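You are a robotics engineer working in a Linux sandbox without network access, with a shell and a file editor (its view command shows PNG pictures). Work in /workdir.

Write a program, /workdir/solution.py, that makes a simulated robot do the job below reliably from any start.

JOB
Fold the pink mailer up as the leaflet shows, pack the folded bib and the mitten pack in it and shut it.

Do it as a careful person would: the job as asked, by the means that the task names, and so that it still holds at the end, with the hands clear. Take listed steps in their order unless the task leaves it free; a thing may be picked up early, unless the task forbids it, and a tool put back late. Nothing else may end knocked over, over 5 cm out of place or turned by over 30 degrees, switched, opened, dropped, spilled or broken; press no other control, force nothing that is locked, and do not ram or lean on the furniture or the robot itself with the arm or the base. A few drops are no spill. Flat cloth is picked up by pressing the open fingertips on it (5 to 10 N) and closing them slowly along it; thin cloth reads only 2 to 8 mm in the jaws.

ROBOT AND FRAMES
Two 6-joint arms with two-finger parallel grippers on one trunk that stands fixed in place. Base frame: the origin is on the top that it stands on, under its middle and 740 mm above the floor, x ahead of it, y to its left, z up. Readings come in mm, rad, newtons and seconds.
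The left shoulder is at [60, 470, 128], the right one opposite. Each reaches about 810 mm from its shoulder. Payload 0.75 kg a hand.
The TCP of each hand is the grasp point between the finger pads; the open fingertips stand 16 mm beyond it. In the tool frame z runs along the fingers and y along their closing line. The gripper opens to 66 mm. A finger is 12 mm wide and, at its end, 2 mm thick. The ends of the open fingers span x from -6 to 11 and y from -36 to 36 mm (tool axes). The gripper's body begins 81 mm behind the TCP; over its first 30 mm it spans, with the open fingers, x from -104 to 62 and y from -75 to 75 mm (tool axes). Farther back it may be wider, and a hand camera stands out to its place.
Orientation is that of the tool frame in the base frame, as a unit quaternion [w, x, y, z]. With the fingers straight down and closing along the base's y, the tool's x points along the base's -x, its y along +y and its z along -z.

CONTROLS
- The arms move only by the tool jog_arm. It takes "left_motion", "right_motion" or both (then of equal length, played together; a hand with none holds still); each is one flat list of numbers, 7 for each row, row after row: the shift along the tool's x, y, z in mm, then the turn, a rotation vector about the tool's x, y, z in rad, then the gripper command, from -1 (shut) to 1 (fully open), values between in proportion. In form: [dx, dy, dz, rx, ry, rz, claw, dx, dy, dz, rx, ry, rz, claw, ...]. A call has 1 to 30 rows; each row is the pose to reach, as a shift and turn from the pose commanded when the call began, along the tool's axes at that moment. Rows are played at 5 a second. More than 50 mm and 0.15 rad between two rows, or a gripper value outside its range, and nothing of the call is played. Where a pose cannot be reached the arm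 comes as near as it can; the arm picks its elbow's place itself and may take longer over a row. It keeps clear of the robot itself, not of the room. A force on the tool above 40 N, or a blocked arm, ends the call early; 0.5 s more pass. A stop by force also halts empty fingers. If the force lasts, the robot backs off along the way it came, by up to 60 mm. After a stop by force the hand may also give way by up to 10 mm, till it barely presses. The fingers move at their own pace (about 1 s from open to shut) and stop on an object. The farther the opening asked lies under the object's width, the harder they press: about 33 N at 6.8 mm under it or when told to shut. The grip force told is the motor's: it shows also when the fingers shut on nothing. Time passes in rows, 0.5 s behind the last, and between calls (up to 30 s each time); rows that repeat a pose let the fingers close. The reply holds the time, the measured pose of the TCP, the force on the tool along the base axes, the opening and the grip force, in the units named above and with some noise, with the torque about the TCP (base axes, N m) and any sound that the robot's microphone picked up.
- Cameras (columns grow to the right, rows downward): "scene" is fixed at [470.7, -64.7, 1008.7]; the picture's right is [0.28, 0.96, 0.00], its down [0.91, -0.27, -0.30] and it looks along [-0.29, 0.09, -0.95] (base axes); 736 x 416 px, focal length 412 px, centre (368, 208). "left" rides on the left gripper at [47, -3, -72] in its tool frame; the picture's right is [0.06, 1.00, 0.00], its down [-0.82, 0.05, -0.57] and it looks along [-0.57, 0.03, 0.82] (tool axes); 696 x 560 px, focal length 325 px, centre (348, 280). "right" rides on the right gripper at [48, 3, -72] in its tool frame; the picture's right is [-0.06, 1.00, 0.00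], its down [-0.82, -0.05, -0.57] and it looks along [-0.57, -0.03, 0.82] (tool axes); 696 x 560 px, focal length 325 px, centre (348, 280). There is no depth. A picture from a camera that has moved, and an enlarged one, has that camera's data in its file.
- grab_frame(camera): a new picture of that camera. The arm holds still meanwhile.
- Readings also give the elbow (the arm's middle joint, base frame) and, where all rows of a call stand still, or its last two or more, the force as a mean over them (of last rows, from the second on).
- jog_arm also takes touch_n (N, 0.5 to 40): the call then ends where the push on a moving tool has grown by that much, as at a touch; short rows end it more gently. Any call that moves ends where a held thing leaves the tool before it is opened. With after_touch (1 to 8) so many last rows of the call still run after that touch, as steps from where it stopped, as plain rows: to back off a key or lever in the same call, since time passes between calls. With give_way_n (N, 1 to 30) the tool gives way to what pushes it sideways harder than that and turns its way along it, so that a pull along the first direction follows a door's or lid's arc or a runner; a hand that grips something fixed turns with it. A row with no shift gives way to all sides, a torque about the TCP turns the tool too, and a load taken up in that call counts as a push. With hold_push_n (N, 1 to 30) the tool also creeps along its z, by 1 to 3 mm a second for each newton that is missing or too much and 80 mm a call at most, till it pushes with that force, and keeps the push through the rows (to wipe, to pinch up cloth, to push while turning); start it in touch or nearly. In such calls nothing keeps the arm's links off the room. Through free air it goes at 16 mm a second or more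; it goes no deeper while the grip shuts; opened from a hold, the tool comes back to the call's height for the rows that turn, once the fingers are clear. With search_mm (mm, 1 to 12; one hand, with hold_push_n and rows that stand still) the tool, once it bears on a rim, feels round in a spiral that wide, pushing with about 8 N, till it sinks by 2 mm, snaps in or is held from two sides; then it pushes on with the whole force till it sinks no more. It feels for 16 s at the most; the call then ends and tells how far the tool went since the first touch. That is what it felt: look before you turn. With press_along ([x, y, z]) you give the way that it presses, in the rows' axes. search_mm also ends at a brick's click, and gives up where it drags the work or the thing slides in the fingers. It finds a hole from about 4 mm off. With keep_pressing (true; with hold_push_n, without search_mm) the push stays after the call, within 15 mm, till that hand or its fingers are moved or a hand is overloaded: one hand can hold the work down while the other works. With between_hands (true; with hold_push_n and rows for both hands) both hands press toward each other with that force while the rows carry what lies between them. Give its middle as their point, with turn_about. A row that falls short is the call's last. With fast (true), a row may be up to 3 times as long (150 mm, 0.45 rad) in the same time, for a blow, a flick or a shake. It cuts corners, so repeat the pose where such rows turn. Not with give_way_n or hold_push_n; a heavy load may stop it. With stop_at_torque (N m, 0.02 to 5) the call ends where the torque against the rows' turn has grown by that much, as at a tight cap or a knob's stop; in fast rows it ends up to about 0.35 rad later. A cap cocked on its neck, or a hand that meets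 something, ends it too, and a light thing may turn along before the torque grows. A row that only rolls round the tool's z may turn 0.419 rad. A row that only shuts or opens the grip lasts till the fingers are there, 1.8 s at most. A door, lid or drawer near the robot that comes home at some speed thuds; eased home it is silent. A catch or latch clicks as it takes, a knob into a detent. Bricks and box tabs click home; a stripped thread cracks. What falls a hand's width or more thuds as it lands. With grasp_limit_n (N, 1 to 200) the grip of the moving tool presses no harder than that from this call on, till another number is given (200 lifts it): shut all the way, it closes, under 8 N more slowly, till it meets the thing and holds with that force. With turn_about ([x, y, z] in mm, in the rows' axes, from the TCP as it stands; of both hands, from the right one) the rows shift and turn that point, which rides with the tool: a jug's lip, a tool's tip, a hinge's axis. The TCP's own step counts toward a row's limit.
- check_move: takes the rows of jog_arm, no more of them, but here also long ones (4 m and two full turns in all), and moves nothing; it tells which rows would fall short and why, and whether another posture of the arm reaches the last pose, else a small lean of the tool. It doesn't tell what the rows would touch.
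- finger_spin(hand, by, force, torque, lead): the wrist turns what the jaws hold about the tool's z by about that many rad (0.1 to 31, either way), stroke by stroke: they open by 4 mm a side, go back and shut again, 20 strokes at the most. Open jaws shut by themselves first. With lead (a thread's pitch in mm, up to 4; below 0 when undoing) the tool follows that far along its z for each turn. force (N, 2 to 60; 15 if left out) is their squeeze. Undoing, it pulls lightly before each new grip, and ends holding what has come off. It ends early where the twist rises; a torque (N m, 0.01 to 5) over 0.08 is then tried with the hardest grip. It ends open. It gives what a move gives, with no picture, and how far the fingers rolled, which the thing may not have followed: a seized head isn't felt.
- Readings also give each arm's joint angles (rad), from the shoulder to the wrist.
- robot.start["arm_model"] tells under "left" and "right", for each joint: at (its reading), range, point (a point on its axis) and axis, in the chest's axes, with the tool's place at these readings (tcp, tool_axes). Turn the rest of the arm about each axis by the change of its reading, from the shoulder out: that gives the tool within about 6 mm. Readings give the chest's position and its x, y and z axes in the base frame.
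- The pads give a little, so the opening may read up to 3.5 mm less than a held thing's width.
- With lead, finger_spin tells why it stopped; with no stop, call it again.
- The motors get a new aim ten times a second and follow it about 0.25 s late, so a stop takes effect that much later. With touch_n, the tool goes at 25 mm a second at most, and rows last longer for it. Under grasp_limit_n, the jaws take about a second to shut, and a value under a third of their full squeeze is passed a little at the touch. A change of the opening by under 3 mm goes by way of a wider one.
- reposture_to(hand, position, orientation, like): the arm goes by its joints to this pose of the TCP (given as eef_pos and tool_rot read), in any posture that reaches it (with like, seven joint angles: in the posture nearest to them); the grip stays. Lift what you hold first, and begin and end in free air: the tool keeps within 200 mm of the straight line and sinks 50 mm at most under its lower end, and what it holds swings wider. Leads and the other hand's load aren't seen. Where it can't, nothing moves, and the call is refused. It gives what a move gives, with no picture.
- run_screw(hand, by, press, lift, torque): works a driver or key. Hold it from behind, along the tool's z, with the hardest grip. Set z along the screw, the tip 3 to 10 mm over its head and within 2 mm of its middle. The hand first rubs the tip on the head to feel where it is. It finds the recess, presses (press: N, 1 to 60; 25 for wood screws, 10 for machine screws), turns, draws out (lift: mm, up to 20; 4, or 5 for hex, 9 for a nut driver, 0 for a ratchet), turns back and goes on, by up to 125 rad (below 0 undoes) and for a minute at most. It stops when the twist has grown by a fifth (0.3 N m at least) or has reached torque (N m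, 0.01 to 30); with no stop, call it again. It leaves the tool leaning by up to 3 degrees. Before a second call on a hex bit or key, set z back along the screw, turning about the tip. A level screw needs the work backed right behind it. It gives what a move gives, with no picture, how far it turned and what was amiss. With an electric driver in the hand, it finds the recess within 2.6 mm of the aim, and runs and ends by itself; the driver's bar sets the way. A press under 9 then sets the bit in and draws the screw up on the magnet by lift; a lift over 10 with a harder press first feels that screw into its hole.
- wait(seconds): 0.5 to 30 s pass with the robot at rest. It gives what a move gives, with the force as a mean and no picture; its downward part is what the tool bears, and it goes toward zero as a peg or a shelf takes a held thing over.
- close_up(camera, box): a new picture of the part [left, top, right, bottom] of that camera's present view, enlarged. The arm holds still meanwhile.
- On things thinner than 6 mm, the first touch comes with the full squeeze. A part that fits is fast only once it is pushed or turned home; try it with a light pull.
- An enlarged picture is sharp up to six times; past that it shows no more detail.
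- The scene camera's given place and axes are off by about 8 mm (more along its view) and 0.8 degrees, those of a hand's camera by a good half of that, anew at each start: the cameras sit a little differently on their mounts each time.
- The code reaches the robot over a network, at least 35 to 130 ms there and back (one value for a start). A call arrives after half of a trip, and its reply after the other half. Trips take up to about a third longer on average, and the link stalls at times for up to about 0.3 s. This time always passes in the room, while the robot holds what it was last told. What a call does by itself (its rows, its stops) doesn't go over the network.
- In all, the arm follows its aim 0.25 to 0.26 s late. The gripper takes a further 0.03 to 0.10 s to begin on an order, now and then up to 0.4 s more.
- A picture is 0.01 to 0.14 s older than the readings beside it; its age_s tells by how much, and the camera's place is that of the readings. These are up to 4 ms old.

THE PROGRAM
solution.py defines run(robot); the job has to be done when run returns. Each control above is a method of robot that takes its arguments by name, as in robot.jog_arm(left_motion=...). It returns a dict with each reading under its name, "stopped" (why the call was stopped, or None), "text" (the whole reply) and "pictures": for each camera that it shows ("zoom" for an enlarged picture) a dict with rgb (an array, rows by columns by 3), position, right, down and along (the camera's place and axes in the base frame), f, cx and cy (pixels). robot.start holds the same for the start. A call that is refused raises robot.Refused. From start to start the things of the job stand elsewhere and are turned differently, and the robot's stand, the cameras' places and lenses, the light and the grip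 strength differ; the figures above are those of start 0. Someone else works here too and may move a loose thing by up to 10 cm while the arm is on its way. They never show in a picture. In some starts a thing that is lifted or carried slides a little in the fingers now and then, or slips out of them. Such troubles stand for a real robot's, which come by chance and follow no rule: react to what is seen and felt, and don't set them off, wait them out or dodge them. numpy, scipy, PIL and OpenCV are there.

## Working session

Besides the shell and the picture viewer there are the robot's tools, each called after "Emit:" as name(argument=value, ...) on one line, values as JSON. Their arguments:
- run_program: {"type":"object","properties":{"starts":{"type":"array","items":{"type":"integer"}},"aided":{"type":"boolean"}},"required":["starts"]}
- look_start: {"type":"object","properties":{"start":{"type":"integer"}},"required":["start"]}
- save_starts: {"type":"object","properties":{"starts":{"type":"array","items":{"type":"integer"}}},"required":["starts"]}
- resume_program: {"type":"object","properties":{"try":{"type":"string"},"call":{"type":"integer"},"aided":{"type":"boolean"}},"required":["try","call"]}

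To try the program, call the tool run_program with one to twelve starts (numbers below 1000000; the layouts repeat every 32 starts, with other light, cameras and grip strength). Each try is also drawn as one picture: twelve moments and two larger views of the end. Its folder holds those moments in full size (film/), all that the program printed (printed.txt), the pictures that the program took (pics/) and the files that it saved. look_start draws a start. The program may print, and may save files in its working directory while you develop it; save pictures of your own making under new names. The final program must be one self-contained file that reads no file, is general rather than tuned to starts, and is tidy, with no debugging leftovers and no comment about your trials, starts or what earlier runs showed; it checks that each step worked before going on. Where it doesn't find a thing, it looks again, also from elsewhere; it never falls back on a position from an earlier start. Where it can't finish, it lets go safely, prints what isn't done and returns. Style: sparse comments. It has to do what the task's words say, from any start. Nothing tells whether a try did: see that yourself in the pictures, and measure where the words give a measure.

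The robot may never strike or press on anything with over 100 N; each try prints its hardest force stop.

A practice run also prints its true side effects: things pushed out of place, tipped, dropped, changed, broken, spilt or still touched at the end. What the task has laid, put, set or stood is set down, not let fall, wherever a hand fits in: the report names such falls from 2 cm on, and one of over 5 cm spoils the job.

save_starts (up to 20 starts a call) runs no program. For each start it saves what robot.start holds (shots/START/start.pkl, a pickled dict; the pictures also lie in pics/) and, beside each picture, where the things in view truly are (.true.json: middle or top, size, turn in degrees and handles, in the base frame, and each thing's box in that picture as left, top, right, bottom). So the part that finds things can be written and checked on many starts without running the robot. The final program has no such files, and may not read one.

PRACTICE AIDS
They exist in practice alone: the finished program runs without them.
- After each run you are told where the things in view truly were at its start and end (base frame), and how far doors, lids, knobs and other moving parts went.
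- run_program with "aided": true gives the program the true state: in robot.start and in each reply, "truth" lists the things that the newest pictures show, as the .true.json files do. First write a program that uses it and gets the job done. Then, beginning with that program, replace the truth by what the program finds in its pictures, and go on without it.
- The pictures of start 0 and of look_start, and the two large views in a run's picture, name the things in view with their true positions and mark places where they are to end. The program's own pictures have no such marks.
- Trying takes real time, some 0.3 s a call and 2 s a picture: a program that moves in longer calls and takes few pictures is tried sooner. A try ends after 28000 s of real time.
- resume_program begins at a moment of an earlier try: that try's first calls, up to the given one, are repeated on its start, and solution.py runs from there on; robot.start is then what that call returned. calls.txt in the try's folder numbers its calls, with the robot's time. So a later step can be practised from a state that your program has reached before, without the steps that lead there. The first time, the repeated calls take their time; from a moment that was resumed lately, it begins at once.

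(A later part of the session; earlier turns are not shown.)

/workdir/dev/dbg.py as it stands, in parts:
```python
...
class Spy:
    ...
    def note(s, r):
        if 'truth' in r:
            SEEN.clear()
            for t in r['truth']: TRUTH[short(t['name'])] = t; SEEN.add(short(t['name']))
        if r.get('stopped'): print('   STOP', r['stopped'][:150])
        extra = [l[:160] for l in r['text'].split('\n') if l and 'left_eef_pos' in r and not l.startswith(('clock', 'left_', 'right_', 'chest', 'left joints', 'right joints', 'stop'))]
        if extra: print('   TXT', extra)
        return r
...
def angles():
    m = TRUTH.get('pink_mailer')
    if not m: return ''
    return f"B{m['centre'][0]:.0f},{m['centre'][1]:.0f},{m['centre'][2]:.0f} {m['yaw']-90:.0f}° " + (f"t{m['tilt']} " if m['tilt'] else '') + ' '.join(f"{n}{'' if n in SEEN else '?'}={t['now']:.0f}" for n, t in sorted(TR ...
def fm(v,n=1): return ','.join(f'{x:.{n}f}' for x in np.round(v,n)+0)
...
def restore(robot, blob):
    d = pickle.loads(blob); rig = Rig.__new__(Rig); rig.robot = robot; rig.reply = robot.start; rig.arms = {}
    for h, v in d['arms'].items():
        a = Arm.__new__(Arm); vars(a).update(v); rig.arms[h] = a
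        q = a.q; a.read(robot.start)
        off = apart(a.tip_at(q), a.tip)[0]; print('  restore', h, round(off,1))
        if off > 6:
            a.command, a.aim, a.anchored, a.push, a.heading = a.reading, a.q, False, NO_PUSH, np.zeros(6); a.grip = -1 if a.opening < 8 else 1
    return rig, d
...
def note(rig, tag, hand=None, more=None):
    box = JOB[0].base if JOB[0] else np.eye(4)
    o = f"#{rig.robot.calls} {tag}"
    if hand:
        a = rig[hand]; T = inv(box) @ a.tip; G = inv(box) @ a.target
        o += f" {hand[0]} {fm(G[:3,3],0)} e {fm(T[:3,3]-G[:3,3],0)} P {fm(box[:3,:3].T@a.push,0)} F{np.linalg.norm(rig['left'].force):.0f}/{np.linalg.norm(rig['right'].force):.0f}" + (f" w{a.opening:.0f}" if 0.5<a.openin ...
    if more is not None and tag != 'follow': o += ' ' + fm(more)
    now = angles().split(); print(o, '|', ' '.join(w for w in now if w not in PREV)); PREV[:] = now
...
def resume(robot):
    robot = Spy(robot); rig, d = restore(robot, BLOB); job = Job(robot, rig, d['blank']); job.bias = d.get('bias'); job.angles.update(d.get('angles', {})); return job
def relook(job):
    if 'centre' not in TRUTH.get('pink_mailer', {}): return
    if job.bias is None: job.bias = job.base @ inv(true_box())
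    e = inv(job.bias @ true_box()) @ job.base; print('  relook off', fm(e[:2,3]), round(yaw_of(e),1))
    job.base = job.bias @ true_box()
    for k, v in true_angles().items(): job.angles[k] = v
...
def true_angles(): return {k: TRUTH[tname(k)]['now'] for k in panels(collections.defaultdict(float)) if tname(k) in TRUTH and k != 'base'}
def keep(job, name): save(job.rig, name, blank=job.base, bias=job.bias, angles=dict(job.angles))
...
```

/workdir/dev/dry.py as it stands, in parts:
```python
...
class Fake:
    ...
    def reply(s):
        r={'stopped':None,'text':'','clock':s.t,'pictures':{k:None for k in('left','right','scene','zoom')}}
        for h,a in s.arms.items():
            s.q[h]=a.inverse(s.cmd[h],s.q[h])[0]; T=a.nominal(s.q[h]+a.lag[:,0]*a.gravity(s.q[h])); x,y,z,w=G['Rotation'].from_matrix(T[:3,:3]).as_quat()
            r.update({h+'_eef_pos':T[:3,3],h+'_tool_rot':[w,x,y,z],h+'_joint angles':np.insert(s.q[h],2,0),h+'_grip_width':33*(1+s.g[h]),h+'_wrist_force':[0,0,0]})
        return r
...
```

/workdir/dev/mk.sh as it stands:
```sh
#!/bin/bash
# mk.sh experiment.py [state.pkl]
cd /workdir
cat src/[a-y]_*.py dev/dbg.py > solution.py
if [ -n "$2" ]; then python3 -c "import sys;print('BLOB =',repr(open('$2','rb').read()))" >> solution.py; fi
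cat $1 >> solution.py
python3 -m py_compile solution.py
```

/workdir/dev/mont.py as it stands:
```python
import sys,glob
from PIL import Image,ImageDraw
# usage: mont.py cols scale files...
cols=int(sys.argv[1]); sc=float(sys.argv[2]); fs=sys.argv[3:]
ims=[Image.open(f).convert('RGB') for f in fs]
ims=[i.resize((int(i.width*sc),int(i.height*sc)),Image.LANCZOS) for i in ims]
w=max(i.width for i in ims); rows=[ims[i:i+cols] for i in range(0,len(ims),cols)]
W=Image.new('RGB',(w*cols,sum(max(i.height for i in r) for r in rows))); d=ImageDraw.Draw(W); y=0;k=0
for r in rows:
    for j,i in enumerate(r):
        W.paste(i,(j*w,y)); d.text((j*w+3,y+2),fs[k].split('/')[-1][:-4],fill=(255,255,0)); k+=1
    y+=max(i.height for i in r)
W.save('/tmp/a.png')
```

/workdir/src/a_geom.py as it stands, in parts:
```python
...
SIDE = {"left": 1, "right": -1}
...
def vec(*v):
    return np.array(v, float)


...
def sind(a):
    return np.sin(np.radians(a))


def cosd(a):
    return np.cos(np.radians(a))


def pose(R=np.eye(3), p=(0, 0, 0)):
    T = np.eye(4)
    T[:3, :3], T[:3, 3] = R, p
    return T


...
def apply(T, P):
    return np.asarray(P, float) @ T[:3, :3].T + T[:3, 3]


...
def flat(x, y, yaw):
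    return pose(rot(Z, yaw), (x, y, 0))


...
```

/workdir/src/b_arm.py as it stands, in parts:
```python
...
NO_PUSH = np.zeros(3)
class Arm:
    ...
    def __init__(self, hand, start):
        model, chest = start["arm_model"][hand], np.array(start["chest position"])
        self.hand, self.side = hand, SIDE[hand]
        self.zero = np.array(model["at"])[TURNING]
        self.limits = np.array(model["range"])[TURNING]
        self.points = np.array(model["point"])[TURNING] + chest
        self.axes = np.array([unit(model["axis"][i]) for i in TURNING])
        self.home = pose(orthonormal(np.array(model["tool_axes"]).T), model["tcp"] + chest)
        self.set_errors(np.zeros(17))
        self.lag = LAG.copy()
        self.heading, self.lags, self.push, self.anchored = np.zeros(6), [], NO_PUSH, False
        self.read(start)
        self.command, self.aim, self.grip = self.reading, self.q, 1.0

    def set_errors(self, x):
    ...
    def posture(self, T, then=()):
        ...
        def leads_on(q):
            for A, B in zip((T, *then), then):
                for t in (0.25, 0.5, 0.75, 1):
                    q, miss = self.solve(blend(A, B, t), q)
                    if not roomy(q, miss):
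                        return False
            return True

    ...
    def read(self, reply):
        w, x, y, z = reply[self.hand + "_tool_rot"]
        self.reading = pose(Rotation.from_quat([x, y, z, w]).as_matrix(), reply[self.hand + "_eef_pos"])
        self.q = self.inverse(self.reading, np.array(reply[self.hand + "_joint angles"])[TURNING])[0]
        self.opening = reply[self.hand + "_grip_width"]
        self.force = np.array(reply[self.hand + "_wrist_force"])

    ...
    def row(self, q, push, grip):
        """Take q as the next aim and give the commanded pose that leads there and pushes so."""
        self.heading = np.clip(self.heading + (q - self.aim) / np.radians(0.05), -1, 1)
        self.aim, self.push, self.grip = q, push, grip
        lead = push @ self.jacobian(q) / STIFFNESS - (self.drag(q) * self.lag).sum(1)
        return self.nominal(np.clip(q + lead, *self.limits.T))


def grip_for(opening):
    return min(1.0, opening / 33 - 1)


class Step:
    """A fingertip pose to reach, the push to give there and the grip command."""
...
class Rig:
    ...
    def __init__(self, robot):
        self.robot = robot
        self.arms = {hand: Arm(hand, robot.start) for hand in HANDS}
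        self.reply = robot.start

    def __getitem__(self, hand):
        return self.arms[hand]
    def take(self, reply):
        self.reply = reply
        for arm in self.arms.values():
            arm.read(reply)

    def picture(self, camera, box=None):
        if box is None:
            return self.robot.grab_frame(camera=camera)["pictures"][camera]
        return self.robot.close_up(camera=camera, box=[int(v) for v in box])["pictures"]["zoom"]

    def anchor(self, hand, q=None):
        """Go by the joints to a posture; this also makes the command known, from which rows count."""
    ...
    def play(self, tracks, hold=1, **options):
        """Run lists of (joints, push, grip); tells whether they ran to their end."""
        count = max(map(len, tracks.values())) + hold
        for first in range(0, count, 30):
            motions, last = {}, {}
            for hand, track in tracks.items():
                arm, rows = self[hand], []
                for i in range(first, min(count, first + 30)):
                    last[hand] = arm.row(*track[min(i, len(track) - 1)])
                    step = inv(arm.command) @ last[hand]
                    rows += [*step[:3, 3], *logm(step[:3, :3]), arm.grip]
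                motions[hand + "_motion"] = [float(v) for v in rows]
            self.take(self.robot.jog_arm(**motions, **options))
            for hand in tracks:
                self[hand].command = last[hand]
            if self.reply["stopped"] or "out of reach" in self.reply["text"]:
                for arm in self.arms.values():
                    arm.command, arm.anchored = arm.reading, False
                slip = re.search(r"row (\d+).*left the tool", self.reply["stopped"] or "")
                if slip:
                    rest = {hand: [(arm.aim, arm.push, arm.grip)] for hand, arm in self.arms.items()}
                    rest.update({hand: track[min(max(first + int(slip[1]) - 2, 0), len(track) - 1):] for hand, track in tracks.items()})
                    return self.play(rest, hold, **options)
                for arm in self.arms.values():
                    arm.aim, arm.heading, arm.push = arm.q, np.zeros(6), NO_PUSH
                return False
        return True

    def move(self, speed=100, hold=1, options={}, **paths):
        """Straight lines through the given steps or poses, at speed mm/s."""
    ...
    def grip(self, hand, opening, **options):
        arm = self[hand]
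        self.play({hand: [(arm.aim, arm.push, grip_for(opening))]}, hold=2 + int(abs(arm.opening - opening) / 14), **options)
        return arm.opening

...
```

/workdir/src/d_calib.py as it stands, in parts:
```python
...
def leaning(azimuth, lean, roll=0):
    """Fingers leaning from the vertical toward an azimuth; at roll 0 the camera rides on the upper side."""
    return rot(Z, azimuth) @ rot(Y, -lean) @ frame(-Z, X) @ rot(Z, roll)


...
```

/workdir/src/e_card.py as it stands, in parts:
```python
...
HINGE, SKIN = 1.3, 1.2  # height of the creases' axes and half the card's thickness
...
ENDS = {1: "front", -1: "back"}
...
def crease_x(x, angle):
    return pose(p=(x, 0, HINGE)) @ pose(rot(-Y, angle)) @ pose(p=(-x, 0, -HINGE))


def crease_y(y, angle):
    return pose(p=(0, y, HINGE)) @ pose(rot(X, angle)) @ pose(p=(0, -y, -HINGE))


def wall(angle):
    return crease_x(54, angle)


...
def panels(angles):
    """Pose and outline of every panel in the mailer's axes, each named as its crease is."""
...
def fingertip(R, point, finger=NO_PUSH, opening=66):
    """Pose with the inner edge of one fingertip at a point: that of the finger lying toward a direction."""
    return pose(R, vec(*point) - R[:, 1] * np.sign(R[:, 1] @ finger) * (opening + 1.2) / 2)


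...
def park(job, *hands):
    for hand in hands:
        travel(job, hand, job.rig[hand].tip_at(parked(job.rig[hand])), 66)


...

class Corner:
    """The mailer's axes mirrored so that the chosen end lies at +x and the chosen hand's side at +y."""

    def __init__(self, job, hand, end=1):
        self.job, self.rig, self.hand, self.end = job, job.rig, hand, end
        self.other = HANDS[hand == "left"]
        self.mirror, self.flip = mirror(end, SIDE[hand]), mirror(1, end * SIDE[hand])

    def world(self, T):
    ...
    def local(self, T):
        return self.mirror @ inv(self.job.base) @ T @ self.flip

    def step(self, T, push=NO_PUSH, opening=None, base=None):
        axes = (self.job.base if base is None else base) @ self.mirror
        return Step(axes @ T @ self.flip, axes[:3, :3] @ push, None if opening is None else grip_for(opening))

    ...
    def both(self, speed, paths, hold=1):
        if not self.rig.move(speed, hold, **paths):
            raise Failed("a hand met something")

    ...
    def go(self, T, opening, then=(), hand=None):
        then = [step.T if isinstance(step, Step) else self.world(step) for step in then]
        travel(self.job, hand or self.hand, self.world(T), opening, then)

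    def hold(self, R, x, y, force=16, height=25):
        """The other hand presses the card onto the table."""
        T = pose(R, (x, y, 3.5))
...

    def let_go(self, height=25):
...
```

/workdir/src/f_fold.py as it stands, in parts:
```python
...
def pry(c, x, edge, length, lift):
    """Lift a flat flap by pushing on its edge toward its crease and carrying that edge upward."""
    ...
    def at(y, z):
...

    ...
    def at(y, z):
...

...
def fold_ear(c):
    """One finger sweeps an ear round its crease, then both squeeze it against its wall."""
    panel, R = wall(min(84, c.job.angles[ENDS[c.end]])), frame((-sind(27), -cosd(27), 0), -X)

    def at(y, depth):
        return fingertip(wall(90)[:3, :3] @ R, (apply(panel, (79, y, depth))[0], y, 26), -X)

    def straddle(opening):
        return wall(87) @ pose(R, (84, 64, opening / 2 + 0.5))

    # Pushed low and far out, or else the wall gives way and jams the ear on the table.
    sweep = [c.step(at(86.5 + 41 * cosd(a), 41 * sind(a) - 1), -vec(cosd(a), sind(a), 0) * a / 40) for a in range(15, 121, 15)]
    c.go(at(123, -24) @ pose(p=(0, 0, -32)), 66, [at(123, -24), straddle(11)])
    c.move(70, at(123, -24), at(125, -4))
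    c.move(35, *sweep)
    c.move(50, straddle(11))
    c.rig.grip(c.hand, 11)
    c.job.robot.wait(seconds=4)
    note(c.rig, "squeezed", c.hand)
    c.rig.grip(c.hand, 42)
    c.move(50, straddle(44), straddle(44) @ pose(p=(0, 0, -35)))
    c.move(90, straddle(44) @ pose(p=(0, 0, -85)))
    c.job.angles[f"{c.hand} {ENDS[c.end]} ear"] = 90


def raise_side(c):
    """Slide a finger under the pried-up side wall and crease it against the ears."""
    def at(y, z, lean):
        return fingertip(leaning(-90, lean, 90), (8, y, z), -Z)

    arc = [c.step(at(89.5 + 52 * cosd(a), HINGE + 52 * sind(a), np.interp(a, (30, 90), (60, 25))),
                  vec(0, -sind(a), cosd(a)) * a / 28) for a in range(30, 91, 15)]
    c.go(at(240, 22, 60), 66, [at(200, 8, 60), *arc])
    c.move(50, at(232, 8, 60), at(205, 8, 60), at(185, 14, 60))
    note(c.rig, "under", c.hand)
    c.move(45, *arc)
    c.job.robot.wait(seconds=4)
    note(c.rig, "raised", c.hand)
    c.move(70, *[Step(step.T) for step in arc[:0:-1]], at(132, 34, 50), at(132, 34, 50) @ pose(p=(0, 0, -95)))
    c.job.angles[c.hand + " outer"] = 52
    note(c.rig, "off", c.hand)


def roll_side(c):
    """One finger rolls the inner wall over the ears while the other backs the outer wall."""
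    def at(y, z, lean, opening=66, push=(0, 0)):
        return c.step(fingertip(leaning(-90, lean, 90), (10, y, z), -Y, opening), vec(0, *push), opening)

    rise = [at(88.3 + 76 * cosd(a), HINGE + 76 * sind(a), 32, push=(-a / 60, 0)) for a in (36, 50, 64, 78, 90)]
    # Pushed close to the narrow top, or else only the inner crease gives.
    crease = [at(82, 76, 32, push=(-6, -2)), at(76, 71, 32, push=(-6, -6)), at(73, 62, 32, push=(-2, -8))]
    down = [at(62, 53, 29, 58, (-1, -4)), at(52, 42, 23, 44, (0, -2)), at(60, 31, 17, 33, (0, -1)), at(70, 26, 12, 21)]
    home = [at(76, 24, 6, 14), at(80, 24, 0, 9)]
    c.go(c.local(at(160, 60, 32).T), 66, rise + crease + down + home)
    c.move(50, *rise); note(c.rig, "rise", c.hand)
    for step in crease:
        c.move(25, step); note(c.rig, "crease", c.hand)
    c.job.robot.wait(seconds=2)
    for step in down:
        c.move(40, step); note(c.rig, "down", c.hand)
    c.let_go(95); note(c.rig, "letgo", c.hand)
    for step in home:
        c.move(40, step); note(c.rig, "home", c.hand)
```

Emit:
resume_program(try="035_start4", call=183, aided=true)

```text
start 4: the program ran to its end; ended at 598 s after 52 calls; force stops 0; side effects: none; picture: runs/043_start4/film.png
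truly, at the start (base frame, mm): pink mailer middle [192.0, -13.0, 2.0], turned 92.0 degrees; folded bib middle [209.0, -343.0, 9.0], turned 83.0 degrees; pink mailer inside top [188.0, -13.0, 3.0], turned 92.0 degrees; mitten pack middle [263.0, 398.0, 9.0], turned 37.0 degrees; pink mailer left front ear middle [280.0, -119.0, 2.0], turned to -0.0 degrees (shut 90.0, open 0.0); pink mailer front wall middle [277.0, -10.0, 2.0], turned to 0.0 degrees (shut 90.0, open 0.0); pink mailer left outer wall middle [197.0, -133.0, 2.0], turned to -0.0 degrees (shut 90.0, open 0.0); pink mailer left wall top middle [198.0, -168.0, 2.0], turned to 0.0 degrees (shut 90.0, open 0.0); pink mailer left inner wall middle [199.0, -202.0, 2.0], turned to 0.0 degrees (shut 90.0, open 0.0); pink mailer right front ear middle [272.0, 99.0, 2.0], turned to -0.0 degrees (shut 90.0, open 0.0); pink mailer right wall top middle [186.0, 141.0, 2.0], turned to 0.0 degrees (shut 90.0, open 0.0); pink mailer right outer wall middle [188.0, 107.0, 2.0], turned to -0.0 degrees (shut 90.0, open 0.0); pink mailer right inner wall middle [185.0, 176.0, 2.0], turned to 0.0 degrees (shut 90.0, open 0.0); pink mailer left back ear middle [112.0, -125.0, 2.0], turned to 0.0 degrees (shut 90.0, open 0.0); pink mailer back wall middle [107.0, -17.0, 2.0], turned to -0.0 degrees (shut 90.0, open 0.0); pink mailer right back ear middle [104.0, 92.0, 2.0], turned to 0.0 degrees (shut 90.0, open 0.0)
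truly, at the end (base frame, mm): pink mailer middle [209.0, -13.0, 2.0], turned 79.0 degrees; folded bib middle [209.0, -343.0, 9.0], turned 83.0 degrees; pink mailer inside top [205.0, -13.0, 3.0], turned 79.0 degrees; mitten pack middle [263.0, 398.0, 9.0], turned 37.0 degrees; pink mailer right wall top middle [224.0, 70.0, 65.0], turned to 79.1 degrees (shut 90.0, open 0.0); pink mailer right lid wing middle [160.0, 98.0, 116.0], turned to 1.2 degrees (shut 90.0, open 0.0); pink mailer right inner wall middle [224.0, 67.0, 35.0], turned to 100.1 degrees (shut 90.0, open 0.0); pink mailer right outer wall middle [225.0, 74.0, 33.0], turned to 89.6 degrees (shut 90.0, open 0.0); pink mailer right front ear middle [257.0, 64.0, 34.0], turned to 89.4 degrees (shut 90.0, open 0.0); pink mailer right back ear middle [191.0, 77.0, 34.0], turned to 89.4 degrees (shut 90.0, open 0.0); pink mailer lid middle [141.0, -1.0, 116.0], turned to -0.4 degrees (shut 90.0, open 0.0); pink mailer left front ear middle [226.0, -102.0, 34.0], turned to 93.5 degrees (shut 90.0, open 0.0); pink mailer left lid wing middle [123.0, -99.0, 116.0], turned to 1.1 degrees (shut 90.0, open 0.0); pink mailer front wall middle [265.0, -24.0, 33.0], turned to 83.6 degrees (shut 90.0, open 0.0); pink mailer left back ear middle [160.0, -90.0, 34.0], turned to 92.4 degrees (shut 90.0, open 0.0); pink mailer back wall middle [152.0, -3.0, 33.0], turned to 82.9 degrees (shut 90.0, open 0.0)
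truly, parts that move: pink mailer left front ear turns from 90 (shut) to 0 (open) degrees: -0 at the start, -0 to 94.1 on the way, 93.5 at the end; pink mailer front wall turns from 90 (shut) to 0 (open) degrees: 0 at the start, 0 to 84.5 on the way, 83.6 at the end; pink mailer left outer wall turns from 90 (shut) to 0 (open) degrees: -0 at the start, -0 to 0.6 on the way, 0.5 at the end; pink mailer left wall top turns from 90 (shut) to 0 (open) degrees: 0 at the start, 0 to 0 on the way, 0 at the end; pink mailer left inner wall turns from 90 (shut) to 0 (open) degrees: 0 at the start, 0 to 0 on the way, 0 at the end; pink mailer right front ear turns from 90 (shut) to 0 (open) degrees: -0 at the start, -0 to 122.8 on the way, 89.4 at the end; pink mailer right wall top turns from 90 (shut) to 0 (open) degrees: 0 at the start, -0.3 to 85.3 on the way, 79.1 at the end; pink mailer right outer wall turns from 90 (shut) to 0 (open) degrees: -0 at the start, -0.1 to 92.8 on the way, 89.6 at the end
06 Rfront_ear=112 Rinner=38 Router=92 Rtop=10
#21 crease l 10,104,53 e 0,-2,0 P 0,-6,-6 F9/18 | Rback_ear=112 Rfront_ear=123 Rinner=45 Router=93 Rtop=35
#22 crease l 10,102,44 e 0,-2,1 P 0,-2,-8 F10/18 | Rback_ear=102 Rfront_ear=107 Router=92 Rtop=71
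#24 down l 10,88,39 e -2,-1,-2 P 0,-1,-4 F5/19 w58 | Louter=0 Rback_ear=96 Rfront_ear=95 Rinner=46 Router=91 Rtop=81
#25 down l 10,73,33 e -1,0,-1 P 0,0,-2 F5/18 w44 | Rback_ear=92 Rfront_ear=93 Rinner=48 Router=89 Rtop=83
#26 down l 10,76,26 e -1,-1,0 P 0,0,-1 F6/18 w33 | Rback_ear=90 Rfront_ear=90 Rinner=62 Router=88 Rtop=84 back=83
   STOP stopped in row 3 (left hand): the held thing left the tool; the commanded pose is now the measured one
#28 down l 10,81,24 e 0,1,1 P 0,0,0 F7/6 w22 | B210,-8,2 Rback_ear=89 Rfront_ear=89 Rinner=78 Router=89 Rtop=85
#29 letgo l 10,81,24 e 1,-1,3 P 0,0,0 F4/3 w21 | B210,-10,3 t1 Llid_wing=1 Louter?=0
#30 home l 10,84,23 e 2,-4,8 P 0,0,0 F5/3 w17 | B211,-11,5 t2 Rinner=87 Rtop=81
   STOP stopped in row 3 (left hand): the held thing left the tool; the commanded pose is now the measured one
#32 home l 10,85,24 e 1,-2,8 P 0,0,0 F6/2 w9 | B211,-13,5 -10° t1 Lback_ear=92 Rback_ear=90 Rfront_ear=90 Rinner=108 Router=90 Rtop=72
#33 w l 10,85,24 e 1,-2,8 P 0,0,0 F6/2 w9 | 
#34 grip8 l 10,85,24 e 2,-3,8 P 0,0,0 F6/3 w9 | 
#35 push l 10,85,24 e 0,-2,2 P 0,0,-18 F10/2 w9 | B210,-13,2 Rinner=103 Rtop=77
#36 w l 10,85,24 e 0,-2,2 P 0,0,-18 F10/2 w9 | Rinner=102 Rtop=79
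#37 rel l 10,85,24 e -1,-2,2 P 0,0,0 F2/2 w9 | B209,-13,2 -11° Rtop=78
#38 open l 10,85,24 e -1,-2,2 P 0,0,0 F3/2 w22 | B209,-12,2 Rback_ear=89 Rfront_ear=89 Rinner=101
#39 grip15 l 10,85,24 e 0,-3,3 P 0,0,0 F2/1 w9 | B209,-13,2 Rback_ear=90 Rfront_ear=90 Rinner=102
#40 push l 10,85,24 e 0,-2,2 P 0,0,-26 F16/1 w9 | Rback_ear=89 Rfront_ear=89 Rinner=101 Rtop=79
   TXT ['heard: click, click']
#41 w l 10,85,24 e 0,-2,2 P 0,0,-26 F16/1 w9 | Rinner=100 Rtop=80
#42 rel l 10,85,24 e 0,-3,2 P 0,0,0 F2/2 w9 | B209,-14,2
#43 open l 10,85,24 e 0,-4,3 P 0,0,0 F3/1 w22 | 
#44 grip200 l 10,85,24 e 0,-4,3 P 0,0,0 F2/2 w8 | B209,-15,2 Rinner=101
#45 push l 10,85,24 e -1,-3,2 P 0,0,-26 F20/1 w8 | B209,-13,2 Rback_ear=90 Rfront_ear=90
#46 w l 10,85,24 e -1,-3,2 P 0,0,-26 F20/1 w8 | 
#47 rel l 10,85,24 e -1,-3,3 P 0,0,0 F1/1 w8 | Rback_ear=89 Rfront_ear=89
#48 open l 10,85,24 e 0,-3,3 P 0,0,0 F3/2 w22 | Rinner=100 Rtop=79
#49 open l 10,85,24 e -1,-3,3 P 0,0,0 F2/1 w40 | 
#52 end | Rlid_wing?=1
  relook off -0.6,2.9 0.0
saved a6 at call 52
```

```bash
cd /workdir; ls runs/043_start4/pics; tail -2 runs/043_start4/calls.txt; python3 dev/mont.py 2 0.9 runs/043_start4/pics/*left.png runs/031_start4/pics/$(ls runs/031_start4/pics | grep png | tail -1)
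```

```text
231_scene.json
231_scene.png
285_left.json
285_left.png
286_scene.json
286_scene.png
234 597.7 s grab_frame
235 597.8 s grab_frame
```

View /tmp/a.png

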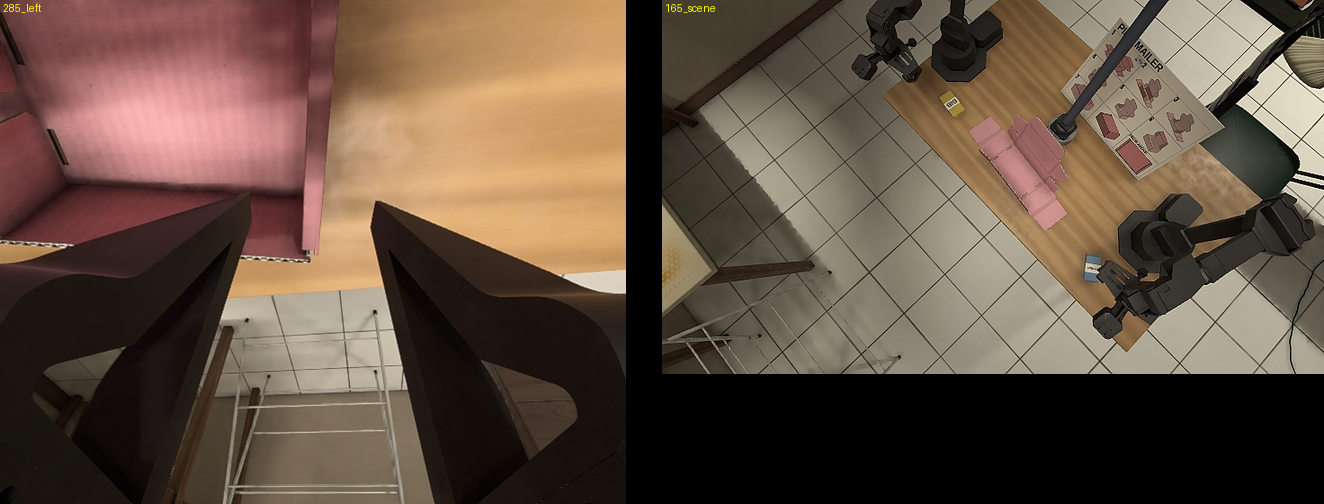

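```bash
cd /workdir; python3 - <<'E'
s=open('src/f_fold.py').read()
i=s.index("    down = [at(62, 53, 29")
s=s[:i]+'''    hook = [at(62, 53, 29, 62, (-1, -4)), at(53, 43, 23, 50, (0, -2))]
    home = [at(59, 36, 17, 37, (0, -1)), at(68, 32, 11, 24), at(75, 27, 5, 15), at(80, 22, 0, 10), at(80, 18, 0, 9, (0, -4))]
    c.go(c.local(at(160, 60, 32).T), 66, rise + crease + hook + home)
    c.move(50, *rise)
    c.move(25, *crease, hold=10); note(c.rig, "crease", c.hand)
    c.move(40, *hook); note(c.rig, "hook", c.hand)
    c.let_go(95); note(c.rig, "letgo", c.hand)
    clicks = c.rig.clicks
    c.move(35, *home, hold=6); note(c.rig, "home", c.hand)
    for force in (14, 22, 28):
        if c.rig.clicks > clicks:
            break
        c.rig.grip(c.hand, 0, grasp_limit_n=10)
        c.move(60, at(80, 18, 0, 0, (0, -force)), hold=12); note(c.rig, "pressed", c.hand)
        c.move(60, at(80, 19, 0, 0))
    c.rig.grip(c.hand, 36, grasp_limit_n=200)
    c.move(90, at(67, 100, 0, 36))
    for part in ("outer", "top", "inner"):
        c.job.angles[f"{c.hand} {part}"] = 90
    return c.rig.clicks > clicks
'''
open('src/f_fold.py','w').write(s)
s=open('src/b_arm.py').read()
s=s.replace('''        self.reply = robot.start

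''','''        self.reply, self.clicks = robot.start, 0

''').replace('''        self.reply = reply
        for arm''','''        self.reply = reply
        self.clicks += reply["text"].count("click")
        for arm''')
open('src/b_arm.py','w').write(s)
s=open('dev/dbg.py').read()
s=s.replace("rig.reply = robot.start; rig.arms = {}","rig.reply = robot.start; rig.arms = {}; rig.clicks = 0")
open('dev/dbg.py','w').write(s)
E
cat > dev/e27.py <<'E'
def run(robot):
    job=resume(robot); rig=job.rig; rig.picture('scene'); relook(job); robot=job.robot
    park(job,'left','right')
    for h,d in (('left',(0,0,-40)),('left',(0,0,40)),('right',(30,0,0))):
        a=rig[h]; T=a.target; rig.anchor(h)
        ok=rig.move(25,options=dict(touch_n=0.5),**{h:[pose(p=d)@T,pose(p=-vec(*d))@T]})
        print('stopped',not ok,'sag lead',fm(a.row(a.q,NO_PUSH,a.grip)[:3,3]-a.reading[:3,3]))
        rig.move(60,**{h:[pose(p=(0,0,30))@T,T]},hold=3); print(h,'down',fm((a.tip-a.target)[:3,3]))
        rig.move(60,**{h:[pose(p=(0,0,-30))@T,T]},hold=3); print(h,'up',fm((a.tip-a.target)[:3,3]))
        rig.anchor(h)
        rig.move(60,**{h:[pose(p=(0,0,30))@T,T]},hold=3); print(h,'anchored down',fm((a.tip-a.target)[:3,3]))
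    rig.anchor('left'); rig.anchor('right')
    c=Corner(job,'right',1)
    c.hold(leaning(100,20,-90),8,-22,13,95); relook(job)
    for i in range(3):
        pry(c,0,219.7,65,55); note(rig,'off'); job.angles['right top']=job.angles['right inner']=9; relook(job)
        A=true_angles(); h=apply(panels(collections.defaultdict(float,A))['right inner'][0],(0,220,0))[2]; print('end height',h)
        if h>10: break
    else: return
    raise_side(c); relook(job)
    print(roll_side(c)); park(job,'right','left')
    rig.picture('scene'); note(rig,'end'); relook(job); keep(job,'a7')
E
dev/mk.sh dev/e27.py runs/043_start4/a6.pkl; LIM=2 python3 dev/dry.py | grep -E "TIGHT|^#.*(swing)|limit|j5|dry|rror|Fail"
```

```text
dry ok 50 moves 168 s
#40 move ['right']  j5=13
#42 move ['right']  j5=13
#45 move ['right']  j5=17
```

Emit:
resume_program(try="043_start4", call=235, aided=true)

```text
start 4: the program crashed; ended at 743 s after 65 calls; force stops 1, the hardest at 42 N; side effects: gift box is still touched; gift box left inner is still touched; gift box right roll is still touched; picture: runs/044_start4/film.png
truly, at the start (base frame, mm): pink mailer middle [192.0, -13.0, 2.0], turned 92.0 degrees; folded bib middle [209.0, -343.0, 9.0], turned 83.0 degrees; pink mailer inside top [188.0, -13.0, 3.0], turned 92.0 degrees; mitten pack middle [263.0, 398.0, 9.0], turned 37.0 degrees; pink mailer left front ear middle [280.0, -119.0, 2.0], turned to -0.0 degrees (shut 90.0, open 0.0); pink mailer front wall middle [277.0, -10.0, 2.0], turned to 0.0 degrees (shut 90.0, open 0.0); pink mailer left outer wall middle [197.0, -133.0, 2.0], turned to -0.0 degrees (shut 90.0, open 0.0); pink mailer left wall top middle [198.0, -168.0, 2.0], turned to 0.0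 degrees (shut 90.0, open 0.0); pink mailer left inner wall middle [199.0, -202.0, 2.0], turned to 0.0 degrees (shut 90.0, open 0.0); pink mailer right front ear middle [272.0, 99.0, 2.0], turned to -0.0 degrees (shut 90.0, open 0.0); pink mailer right wall top middle [186.0, 141.0, 2.0], turned to 0.0 degrees (shut 90.0, open 0.0); pink mailer right outer wall middle [188.0, 107.0, 2.0], turned to -0.0 degrees (shut 90.0, open 0.0); pink mailer right inner wall middle [185.0, 176.0, 2.0], turned to 0.0 degrees (shut 90.0, open 0.0); pink mailer left back ear middle [112.0, -125.0, 2.0], turned to 0.0 degrees (shut 90.0, open 0.0); pink mailer back wall middle [107.0, -17.0, 2.0], turned to -0.0 degrees (shut 90.0, open 0.0); pink mailer right back ear middle [104.0, 92.0, 2.0], turned to 0.0 degrees (shut 90.0, open 0.0)
truly, at the end (base frame, mm): pink mailer middle [215.0, 13.0, 2.0], turned 80.0 degrees; folded bib middle [210.0, -334.0, 9.0], turned 82.0 degrees; mitten pack middle [263.0, 398.0, 9.0], turned 37.0 degrees; pink mailer left wall top middle [201.0, -64.0, 65.0], turned to 64.8 degrees (shut 90.0, open 0.0); pink mailer left outer wall middle [200.0, -70.0, 33.0], turned to 95.6 degrees (shut 90.0, open 0.0); pink mailer front wall middle [272.0, 3.0, 32.0], turned to 82.5 degrees (shut 90.0, open 0.0); pink mailer left inner wall middle [205.0, -45.0, 93.0], turned to -38.0 degrees (shut 90.0, open 0.0); pink mailer left front ear middle [249.0, -58.0, 33.0], turned to 148.7 degrees (shut 90.0, open 0.0); pink mailer back wall middle [158.0, 23.0, 33.0], turned to 82.3 degrees (shut 90.0, open 0.0); pink mailer right front ear middle [263.0, 91.0, 34.0], turned to 89.4 degrees (shut 90.0, open 0.0); pink mailer right outer wall middle [230.0,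 101.0, 33.0], turned to 89.6 degrees (shut 90.0, open 0.0); pink mailer right back ear middle [196.0, 103.0, 35.0], turned to 89.5 degrees (shut 90.0, open 0.0); pink mailer left lid wing middle [129.0, -73.0, 116.0], turned to 1.0 degrees (shut 90.0, open 0.0); pink mailer lid middle [146.0, 25.0, 116.0], turned to -0.2 degrees (shut 90.0, open 0.0); pink mailer right lid wing middle [164.0, 124.0, 116.0], turned to 1.1 degrees (shut 90.0, open 0.0); pink mailer tuck flap middle [136.0, 27.0, 195.0], turned to -0.0 degrees (shut 90.0, open 0.0)
truly, parts that move: pink mailer left front ear turns from 90 (shut) to 0 (open) degrees: -0 at the start, -0 to 157.5 on the way, 148.7 at the end; pink mailer front wall turns from 90 (shut) to 0 (open) degrees: 0 at the start, 0 to 84.5 on the way, 82.5 at the end; pink mailer left outer wall turns from 90 (shut) to 0 (open) degrees: -0 at the start, -0.1 to 95.7 on the way, 95.6 at the end; pink mailer left wall top turns from 90 (shut) to 0 (open) degrees: 0 at the start, 0 to 64.8 on the way, 64.8 at the end; pink mailer left inner wall turns from 90 (shut) to 0 (open) degrees: 0 at the start, -38.1 to 43.9 on the way, -38 at the end; pink mailer right front ear turns from 90 (shut) to 0 (open) degrees: -0 at the start, -0 to 123.8 on the way, 89.4 at the end; pink mailer right wall top turns from 90 (shut) to 0 (open) degrees: 0 at the start, -0.3 to 87.2 on the way, 79.5 at the end; pink mailer right outer wall turns from 90 (shut) to 0 (open) degrees: -0 at the start, -0.1 to 92.7 on the way, 89.6 at the end
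er=100 Rlid_wing?=1 Router=90 Rtop=80 back=83 front=84
#32 pry r 0,-187,12 e 1,3,1 P 0,13,0 F16/18 1.0,215.2,1.6 | B207,-9,2 Linner=-1 Louter=1
#33 lift r 0,-183,20 e 1,4,0 P 0,13,-1 F15/14 | B208,-4,2 Lfront_ear=93 Louter=4
#34 pried r 0,-156,66 e -2,1,-4 P 0,7,-11 F14/4 | B207,-4,2 Llid_wing=1
#37 off | B207,-5,2 Llid_wing?=1
  relook off 0.2,-7.1 0.0
end height 0.36547027543308674
#40 pry r 0,-188,13 e 0,4,0 P 0,12,-4 F16/14 | B208,-3,2
#41 pry r 0,-187,12 e 0,3,0 P 0,13,0 F17/20 -0.4,215.7,0.9 | B208,-2,2
#42 lift r 0,-184,19 e 1,4,-1 P 0,13,-1 F16/14 | B209,2,2 Louter=3
#43 pried r 0,-156,66 e -2,1,-4 P 0,7,-11 F16/4 | B209,1,2 Llid_wing=1
#46 off | Llid_wing?=1
  relook off -0.9,-6.3 0.0
end height 0.4872919687977163
#49 pry r 0,-188,13 e -1,3,-1 P 0,12,-4 F17/15 | B209,3,2 Linner=-0 Louter=1
#50 pry r 0,-187,12 e 0,5,1 P 0,13,0 F18/16 0.5,213.7,2.2 | B210,6,2 Linner=-1
#51 lift r 0,-182,20 e 0,1,-3 P 0,13,-1 F19/17 | B210,7,2 Louter=3
#52 pried r 0,-154,67 e 0,-2,-5 P 0,7,-11 F18/11 | Linner=43 Llid_wing=1
#55 off | Linner=20 Llid_wing?=1
  relook off 0.1,-6.1 0.0
end height 21.473536487066198
#57 under r 8,-168,43 e -1,-1,-1 P 0,0,0 F14/4 | Linner=21 Louter=2
#59 raised r 8,-59,68 e 3,-5,3 P 0,3,0 F21/32 w63 | B214,13,2 Llid_wing=1 Louter=80
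#60 off r 8,-183,121 e 0,0,-1 P 0,0,0 F19/5 | Llid_wing?=1 Louter=42
  relook off -2.9,-6.6 0.0
#64 crease r 10,-101,44 e 1,0,10 P 0,2,-8 F21/34 | Lback_ear=149 Lfront_ear=158 Linner=-34 Llid_wing=1 Louter=95
   STOP stopped in row 3 (right hand): the force on the tool passed its limit at 42 N (the readings are from after the stop); the commanded pose is now the me
Traceback (most recent call last):
  File "solution.py", line 1096, in run
    print(roll_side(c)); park(job,'right','left')
          ~~~~~~~~~^^^
  File "solution.py", line 979, in roll_side
    c.move(40, *hook); note(c.rig, "hook", c.hand)
    ~~~~~~^^^^^^^^^^^
  File "solution.py", line 801, in move
    self.both(speed, {hand or self.hand: [s if isinstance(s, Step) else self.step(s) for s in steps]}, hold)
    ~~~~~~~~~^^^^^^^^^^^^^^^^^^^^^^^^^^^^^^^^^^^^^^^^^^^^^^^^^^^^^^^^^^^^^^^^^^^^^^^^^^^^^^^^^^^^^^^^^^^^^^^
  File "solution.py", line 798, in both
    raise Failed("a hand met something")
<run_path>.Failed: a hand met something
```

```bash
cd /workdir; head -32 runs/044_start4/printed.txt | cut -c1-200 | grep -v STOP
```

```text
   TXT ['taken']
  restore left 2.2
  restore right 8.9
  relook off 3.1,-0.5 -1.0
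stopped True sag lead 1.0,-0.3,5.0
left down 2.3,-2.3,4.3
left up 2.3,-1.9,4.5
left anchored down -0.4,-1.3,0.5
stopped True sag lead 0.9,-0.3,5.1
left down 0.0,0.8,3.3
left up 0.9,-0.1,2.5
left anchored down 0.5,0.4,0.0
stopped True sag lead 1.0,0.3,4.9
right down 0.8,1.1,5.1
right up 0.4,1.4,5.1
right anchored down -0.1,0.5,-0.1
  relook off 0.0,0.0 0.0
#31 pry r 0,-188,13 e 0,1,-1 P 0,12,-4 F19/18 | B206,-12,2 -10° Lback_ear=92 Lfront_ear=94 Llid_wing?=1 Rback_ear=89 Rfront_ear=89 Rinner=100 Rlid_wing?=1 Router=90 Rtop=80 back=83 front=84
#32 pry r 0,-187,12 e 1,3,1 P 0,13,0 F16/18 1.0,215.2,1.6 | B207,-9,2 Linner=-1 Louter=1
#33 lift r 0,-183,20 e 1,4,0 P 0,13,-1 F15/14 | B208,-4,2 Lfront_ear=93 Louter=4
#34 pried r 0,-156,66 e -2,1,-4 P 0,7,-11 F14/4 | B207,-4,2 Llid_wing=1
#37 off | B207,-5,2 Llid_wing?=1
  relook off 0.2,-7.1 0.0
end height 0.36547027543308674
#40 pry r 0,-188,13 e 0,4,0 P 0,12,-4 F16/14 | B208,-3,2
#41 pry r 0,-187,12 e 0,3,0 P 0,13,0 F17/20 -0.4,215.7,0.9 | B208,-2,2
#42 lift r 0,-184,19 e 1,4,-1 P 0,13,-1 F16/14 | B209,2,2 Louter=3
#43 pried r 0,-156,66 e -2,1,-4 P 0,7,-11 F16/4 | B209,1,2 Llid_wing=1
#46 off | Llid_wing?=1
```

```bash
cd /workdir; python3 - <<'E'
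s=open('src/b_arm.py').read()
i=s.index('''                for arm in self.arms.values():
                    arm.command, arm.anchored = arm.reading, False'''); j=s.index("                return False\n        return True")
s=s[:i]+'''                rest = {hand: [(arm.aim, arm.push, arm.grip)] for hand, arm in self.arms.items()}
                for arm in self.arms.values():
                    arm.rebase()
                slip = re.search(r"row (\\d+).*left the tool", self.reply["stopped"] or "")
                if slip:
                    row = max(first + int(slip[1]) - 2, 0)
                    rest.update({hand: track[min(row, len(track) - 1):] for hand, track in tracks.items()})
                    return self.play(rest, hold, **options)
'''+s[j:]
s=s.replace('''        self.heading, self.lags, self.push, self.anchored = np.zeros(6), [], NO_PUSH, False
        self.read(start)
        self.command, self.aim, self.grip = self.reading, self.q, 1.0
''','''        self.lags, self.grip = [], 1.0
        self.read(start)
        self.rebase()

    def rebase(self):
        """Estimate the command that holds the arm where it has stopped."""
        self.aim, self.heading, self.anchored = self.q, np.zeros(6), False
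        self.command = self.row(self.q, NO_PUSH, self.grip)
''')
open('src/b_arm.py','w').write(s)
s=open('dev/dbg.py').read()
s=s.replace("a.command, a.aim, a.anchored, a.push, a.heading = a.reading, a.q, False, NO_PUSH, np.zeros(6); a.grip = -1 if a.opening < 8 else 1","a.grip = -1 if a.opening < 8 else grip_for(a.opening); a.rebase()")
open('dev/dbg.py','w').write(s)

s=open('src/e_card.py').read()
s+='''
    def clamp(self, stand):
        """The other hand grips the front wall, draws the mailer to a place and presses it onto the table."""
        self.go(CLAMP @ pose(p=(0, 0, -60)), 44, [CLAMP], hand=self.other)
        self.move(80, CLAMP, hand=self.other)
        self.rig.grip(self.other, 0)
        note(self.rig, "clamped", self.other)
        self.job.base, self.job.angles["front"] = stand, 90
        self.move(60, CLAMP, self.step(CLAMP, CLAMP_PUSH), hand=self.other)

    def unclamp(self):
        self.move(60, CLAMP, hand=self.other)
        self.rig.grip(self.other, 40)
        self.move(110, CLAMP @ pose(p=(0, 0, -60)), hand=self.other)
'''
s=s.replace('''class Corner:''','''CLAMP, CLAMP_PUSH = pose(leaning(90, 25), (54, -30, 32)), -7 * Z


class Corner:''')
open('src/e_card.py','w').write(s)

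s=open('src/f_fold.py').read()
i=s.index('def raise_side')
s=s[:i]+'''def raise_side(c):
    """The holding hand lifts the mailer so that a finger gets under the side wall and can crease it."""
    def at(y, z, lean):
        return fingertip(leaning(-90, lean, 90), (20, y, z), -Z)

    def arc(a):
        return c.step(at(89.5 + 108 * cosd(a), HINGE + 108 * sind(a), np.interp(a, (25, 90), (58, 25))), vec(0, -sind(a), cosd(a)))

    lifted = crease_y(-220, 4) @ crease_x(54, -4) @ CLAMP
    c.go(at(245, 25, 58), 66, [at(200, 8, 58), arc(45), arc(90)])
    c.both(60, {c.hand: [c.step(at(236, 8, 58))], c.other: [c.step(lifted)]})
    note(c.rig, "lifted", c.other)
    c.move(60, at(199, 8, 58))
    c.both(50, {c.hand: [arc(12), arc(20)], c.other: [c.step(CLAMP), c.step(CLAMP, CLAMP_PUSH)]})
    note(c.rig, "under", c.hand)
    c.move(70, *map(arc, range(30, 91, 10)), hold=12)
    note(c.rig, "raised", c.hand)
    c.move(100, *[Step(arc(a).T) for a in (75, 60, 45, 34)], at(250, 50, 45))
    c.job.angles[c.hand + " outer"] = 50
    note(c.rig, "off", c.hand)


def roll_side(c):
    """One finger rolls the inner wall over the ears while the other backs the outer wall."""
    def at(y, z, lean, opening=66, push=(0, 0)):
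        return c.step(fingertip(leaning(-90, lean, 90), (10, y, z), -Y, opening), vec(0, *push), opening)

    rise = [at(90 + 108 * cosd(a), HINGE + 108 * sind(a), 32, push=(-a / 90, 0)) for a in (34, 48, 62, 76, 90)]
    over = [at(88 - 46 * sind(a), 65 + 46 * cosd(a), 32, push=(-2 * cosd(a), -2 * sind(a))) for a in range(15, 91, 15)]
    hook = [at(43, 53, 28, 60, (0, -2)), at(49, 42, 23, 49, (0, -2))]
    home = [at(58, 36, 17, 38, (0, -1)), at(68, 32, 11, 24), at(75, 27, 5, 15), at(80, 22, 0, 10), at(80, 18, 0, 9, (0, -4))]
    c.go(c.local(at(205, 62, 32).T), 66, rise + over + hook + home)
    c.move(80, *rise); note(c.rig, "rise", c.hand)
    c.move(45, *over[:3]); note(c.rig, "over", c.hand)
    c.move(45, *over[3:], hold=6); note(c.rig, "over", c.hand)
    c.move(40, *hook); note(c.rig, "hook", c.hand)
    clicks = c.rig.clicks
    c.move(35, *home, hold=6); note(c.rig, "home", c.hand)
    for force in (14, 22, 28):
        if c.rig.clicks > clicks:
            break
        c.rig.grip(c.hand, 0, grasp_limit_n=10)
        c.move(60, at(80, 18, 0, 0, (0, -force)), hold=12); note(c.rig, "pressed", c.hand)
        c.move(60, at(80, 19, 0, 0))
    c.rig.grip(c.hand, 36, grasp_limit_n=200)
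    c.move(90, at(67, 100, 0, 36))
    for part in ("outer", "top", "inner"):
        c.job.angles[f"{c.hand} {part}"] = 90
    return c.rig.clicks > clicks
'''
s=s.replace("wall(min(84, c.job.angles[ENDS[c.end]])), frame","wall(c.job.angles[ENDS[c.end]]), frame")
s=s.replace("        return wall(87) @ pose(R,","        return wall(max(87, c.job.angles[ENDS[c.end]])) @ pose(R,")
open('src/f_fold.py','w').write(s)
E
cat > dev/e28.py <<'E'
def stand(hand): return flat(float(os.environ.get('BX',215)),0,-float(os.environ.get('BYAW',12))*SIDE[hand])
def run(robot):
    job=resume(robot); rig=job.rig; rig.picture('scene'); relook(job)
    for hand,ears,side in (('right',1,0),('left',1,1),('right',0,1)):
        c=Corner(job,hand,1)
        c.clamp(stand(hand)); note(rig,'stand',c.other); relook(job)
        for end in (1,-1)*ears:
            fold_ear(Corner(job,hand,end)); note(rig,'done'); relook(job)
        if side:
            raise_side(c); relook(job); print(roll_side(c)); relook(job)
        c.unclamp(); park(job,'left','right'); note(rig,'free'); relook(job); keep(job,f'a{hand}{side}')
    rig.picture('scene')
E
dev/mk.sh dev/e28.py runs/031_start4/a3.pkl; for y in 0 12 22; do echo == $y; BYAW=$y LIM=2 python3 dev/dry.py | grep -E "TIGHT|^#.*(swing)|limit|j5|hand/|pole|dry|rror|Fail"; done
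```

```text
== 0
dry ok 114 moves 305 s
== 12
dry ok 112 moves 307 s
== 22
dry ok 109 moves 307 s
#5 move ['left']  limit j6 1
#24 move ['left']  limit j6 1
#25 move ['left']  limit j6 1
#26 move ['left']  limit j6 1
#33 move ['right']  limit j6 2
#54 move ['left', 'right']  limit j6 4
#56 move ['left', 'right']  limit j6 2
#77 move ['right']  limit j6 2
#78 move ['right']  limit j6 2
#79 move ['right']  limit j6 2
#85 move ['left']  limit j6 1
#87 move ['right', 'left']  limit j6 3
#89 move ['right', 'left']  limit j6 1
#110 move ['left']  limit j6 1
#111 move ['left']  limit j6 1
#112 move ['left']  limit j6 1
```

```bash
cd /workdir; sed -i "s/'BYAW',12/'BYAW',6/" dev/e28.py; dev/mk.sh dev/e28.py runs/031_start4/a3.pkl; LIM=2 python3 dev/dry.py | grep -E "TIGHT|^#.*(swing)|limit|j5|hand/|pole|table|dry|rror|Fail"
```

```text
dry ok 114 moves 308 s
```

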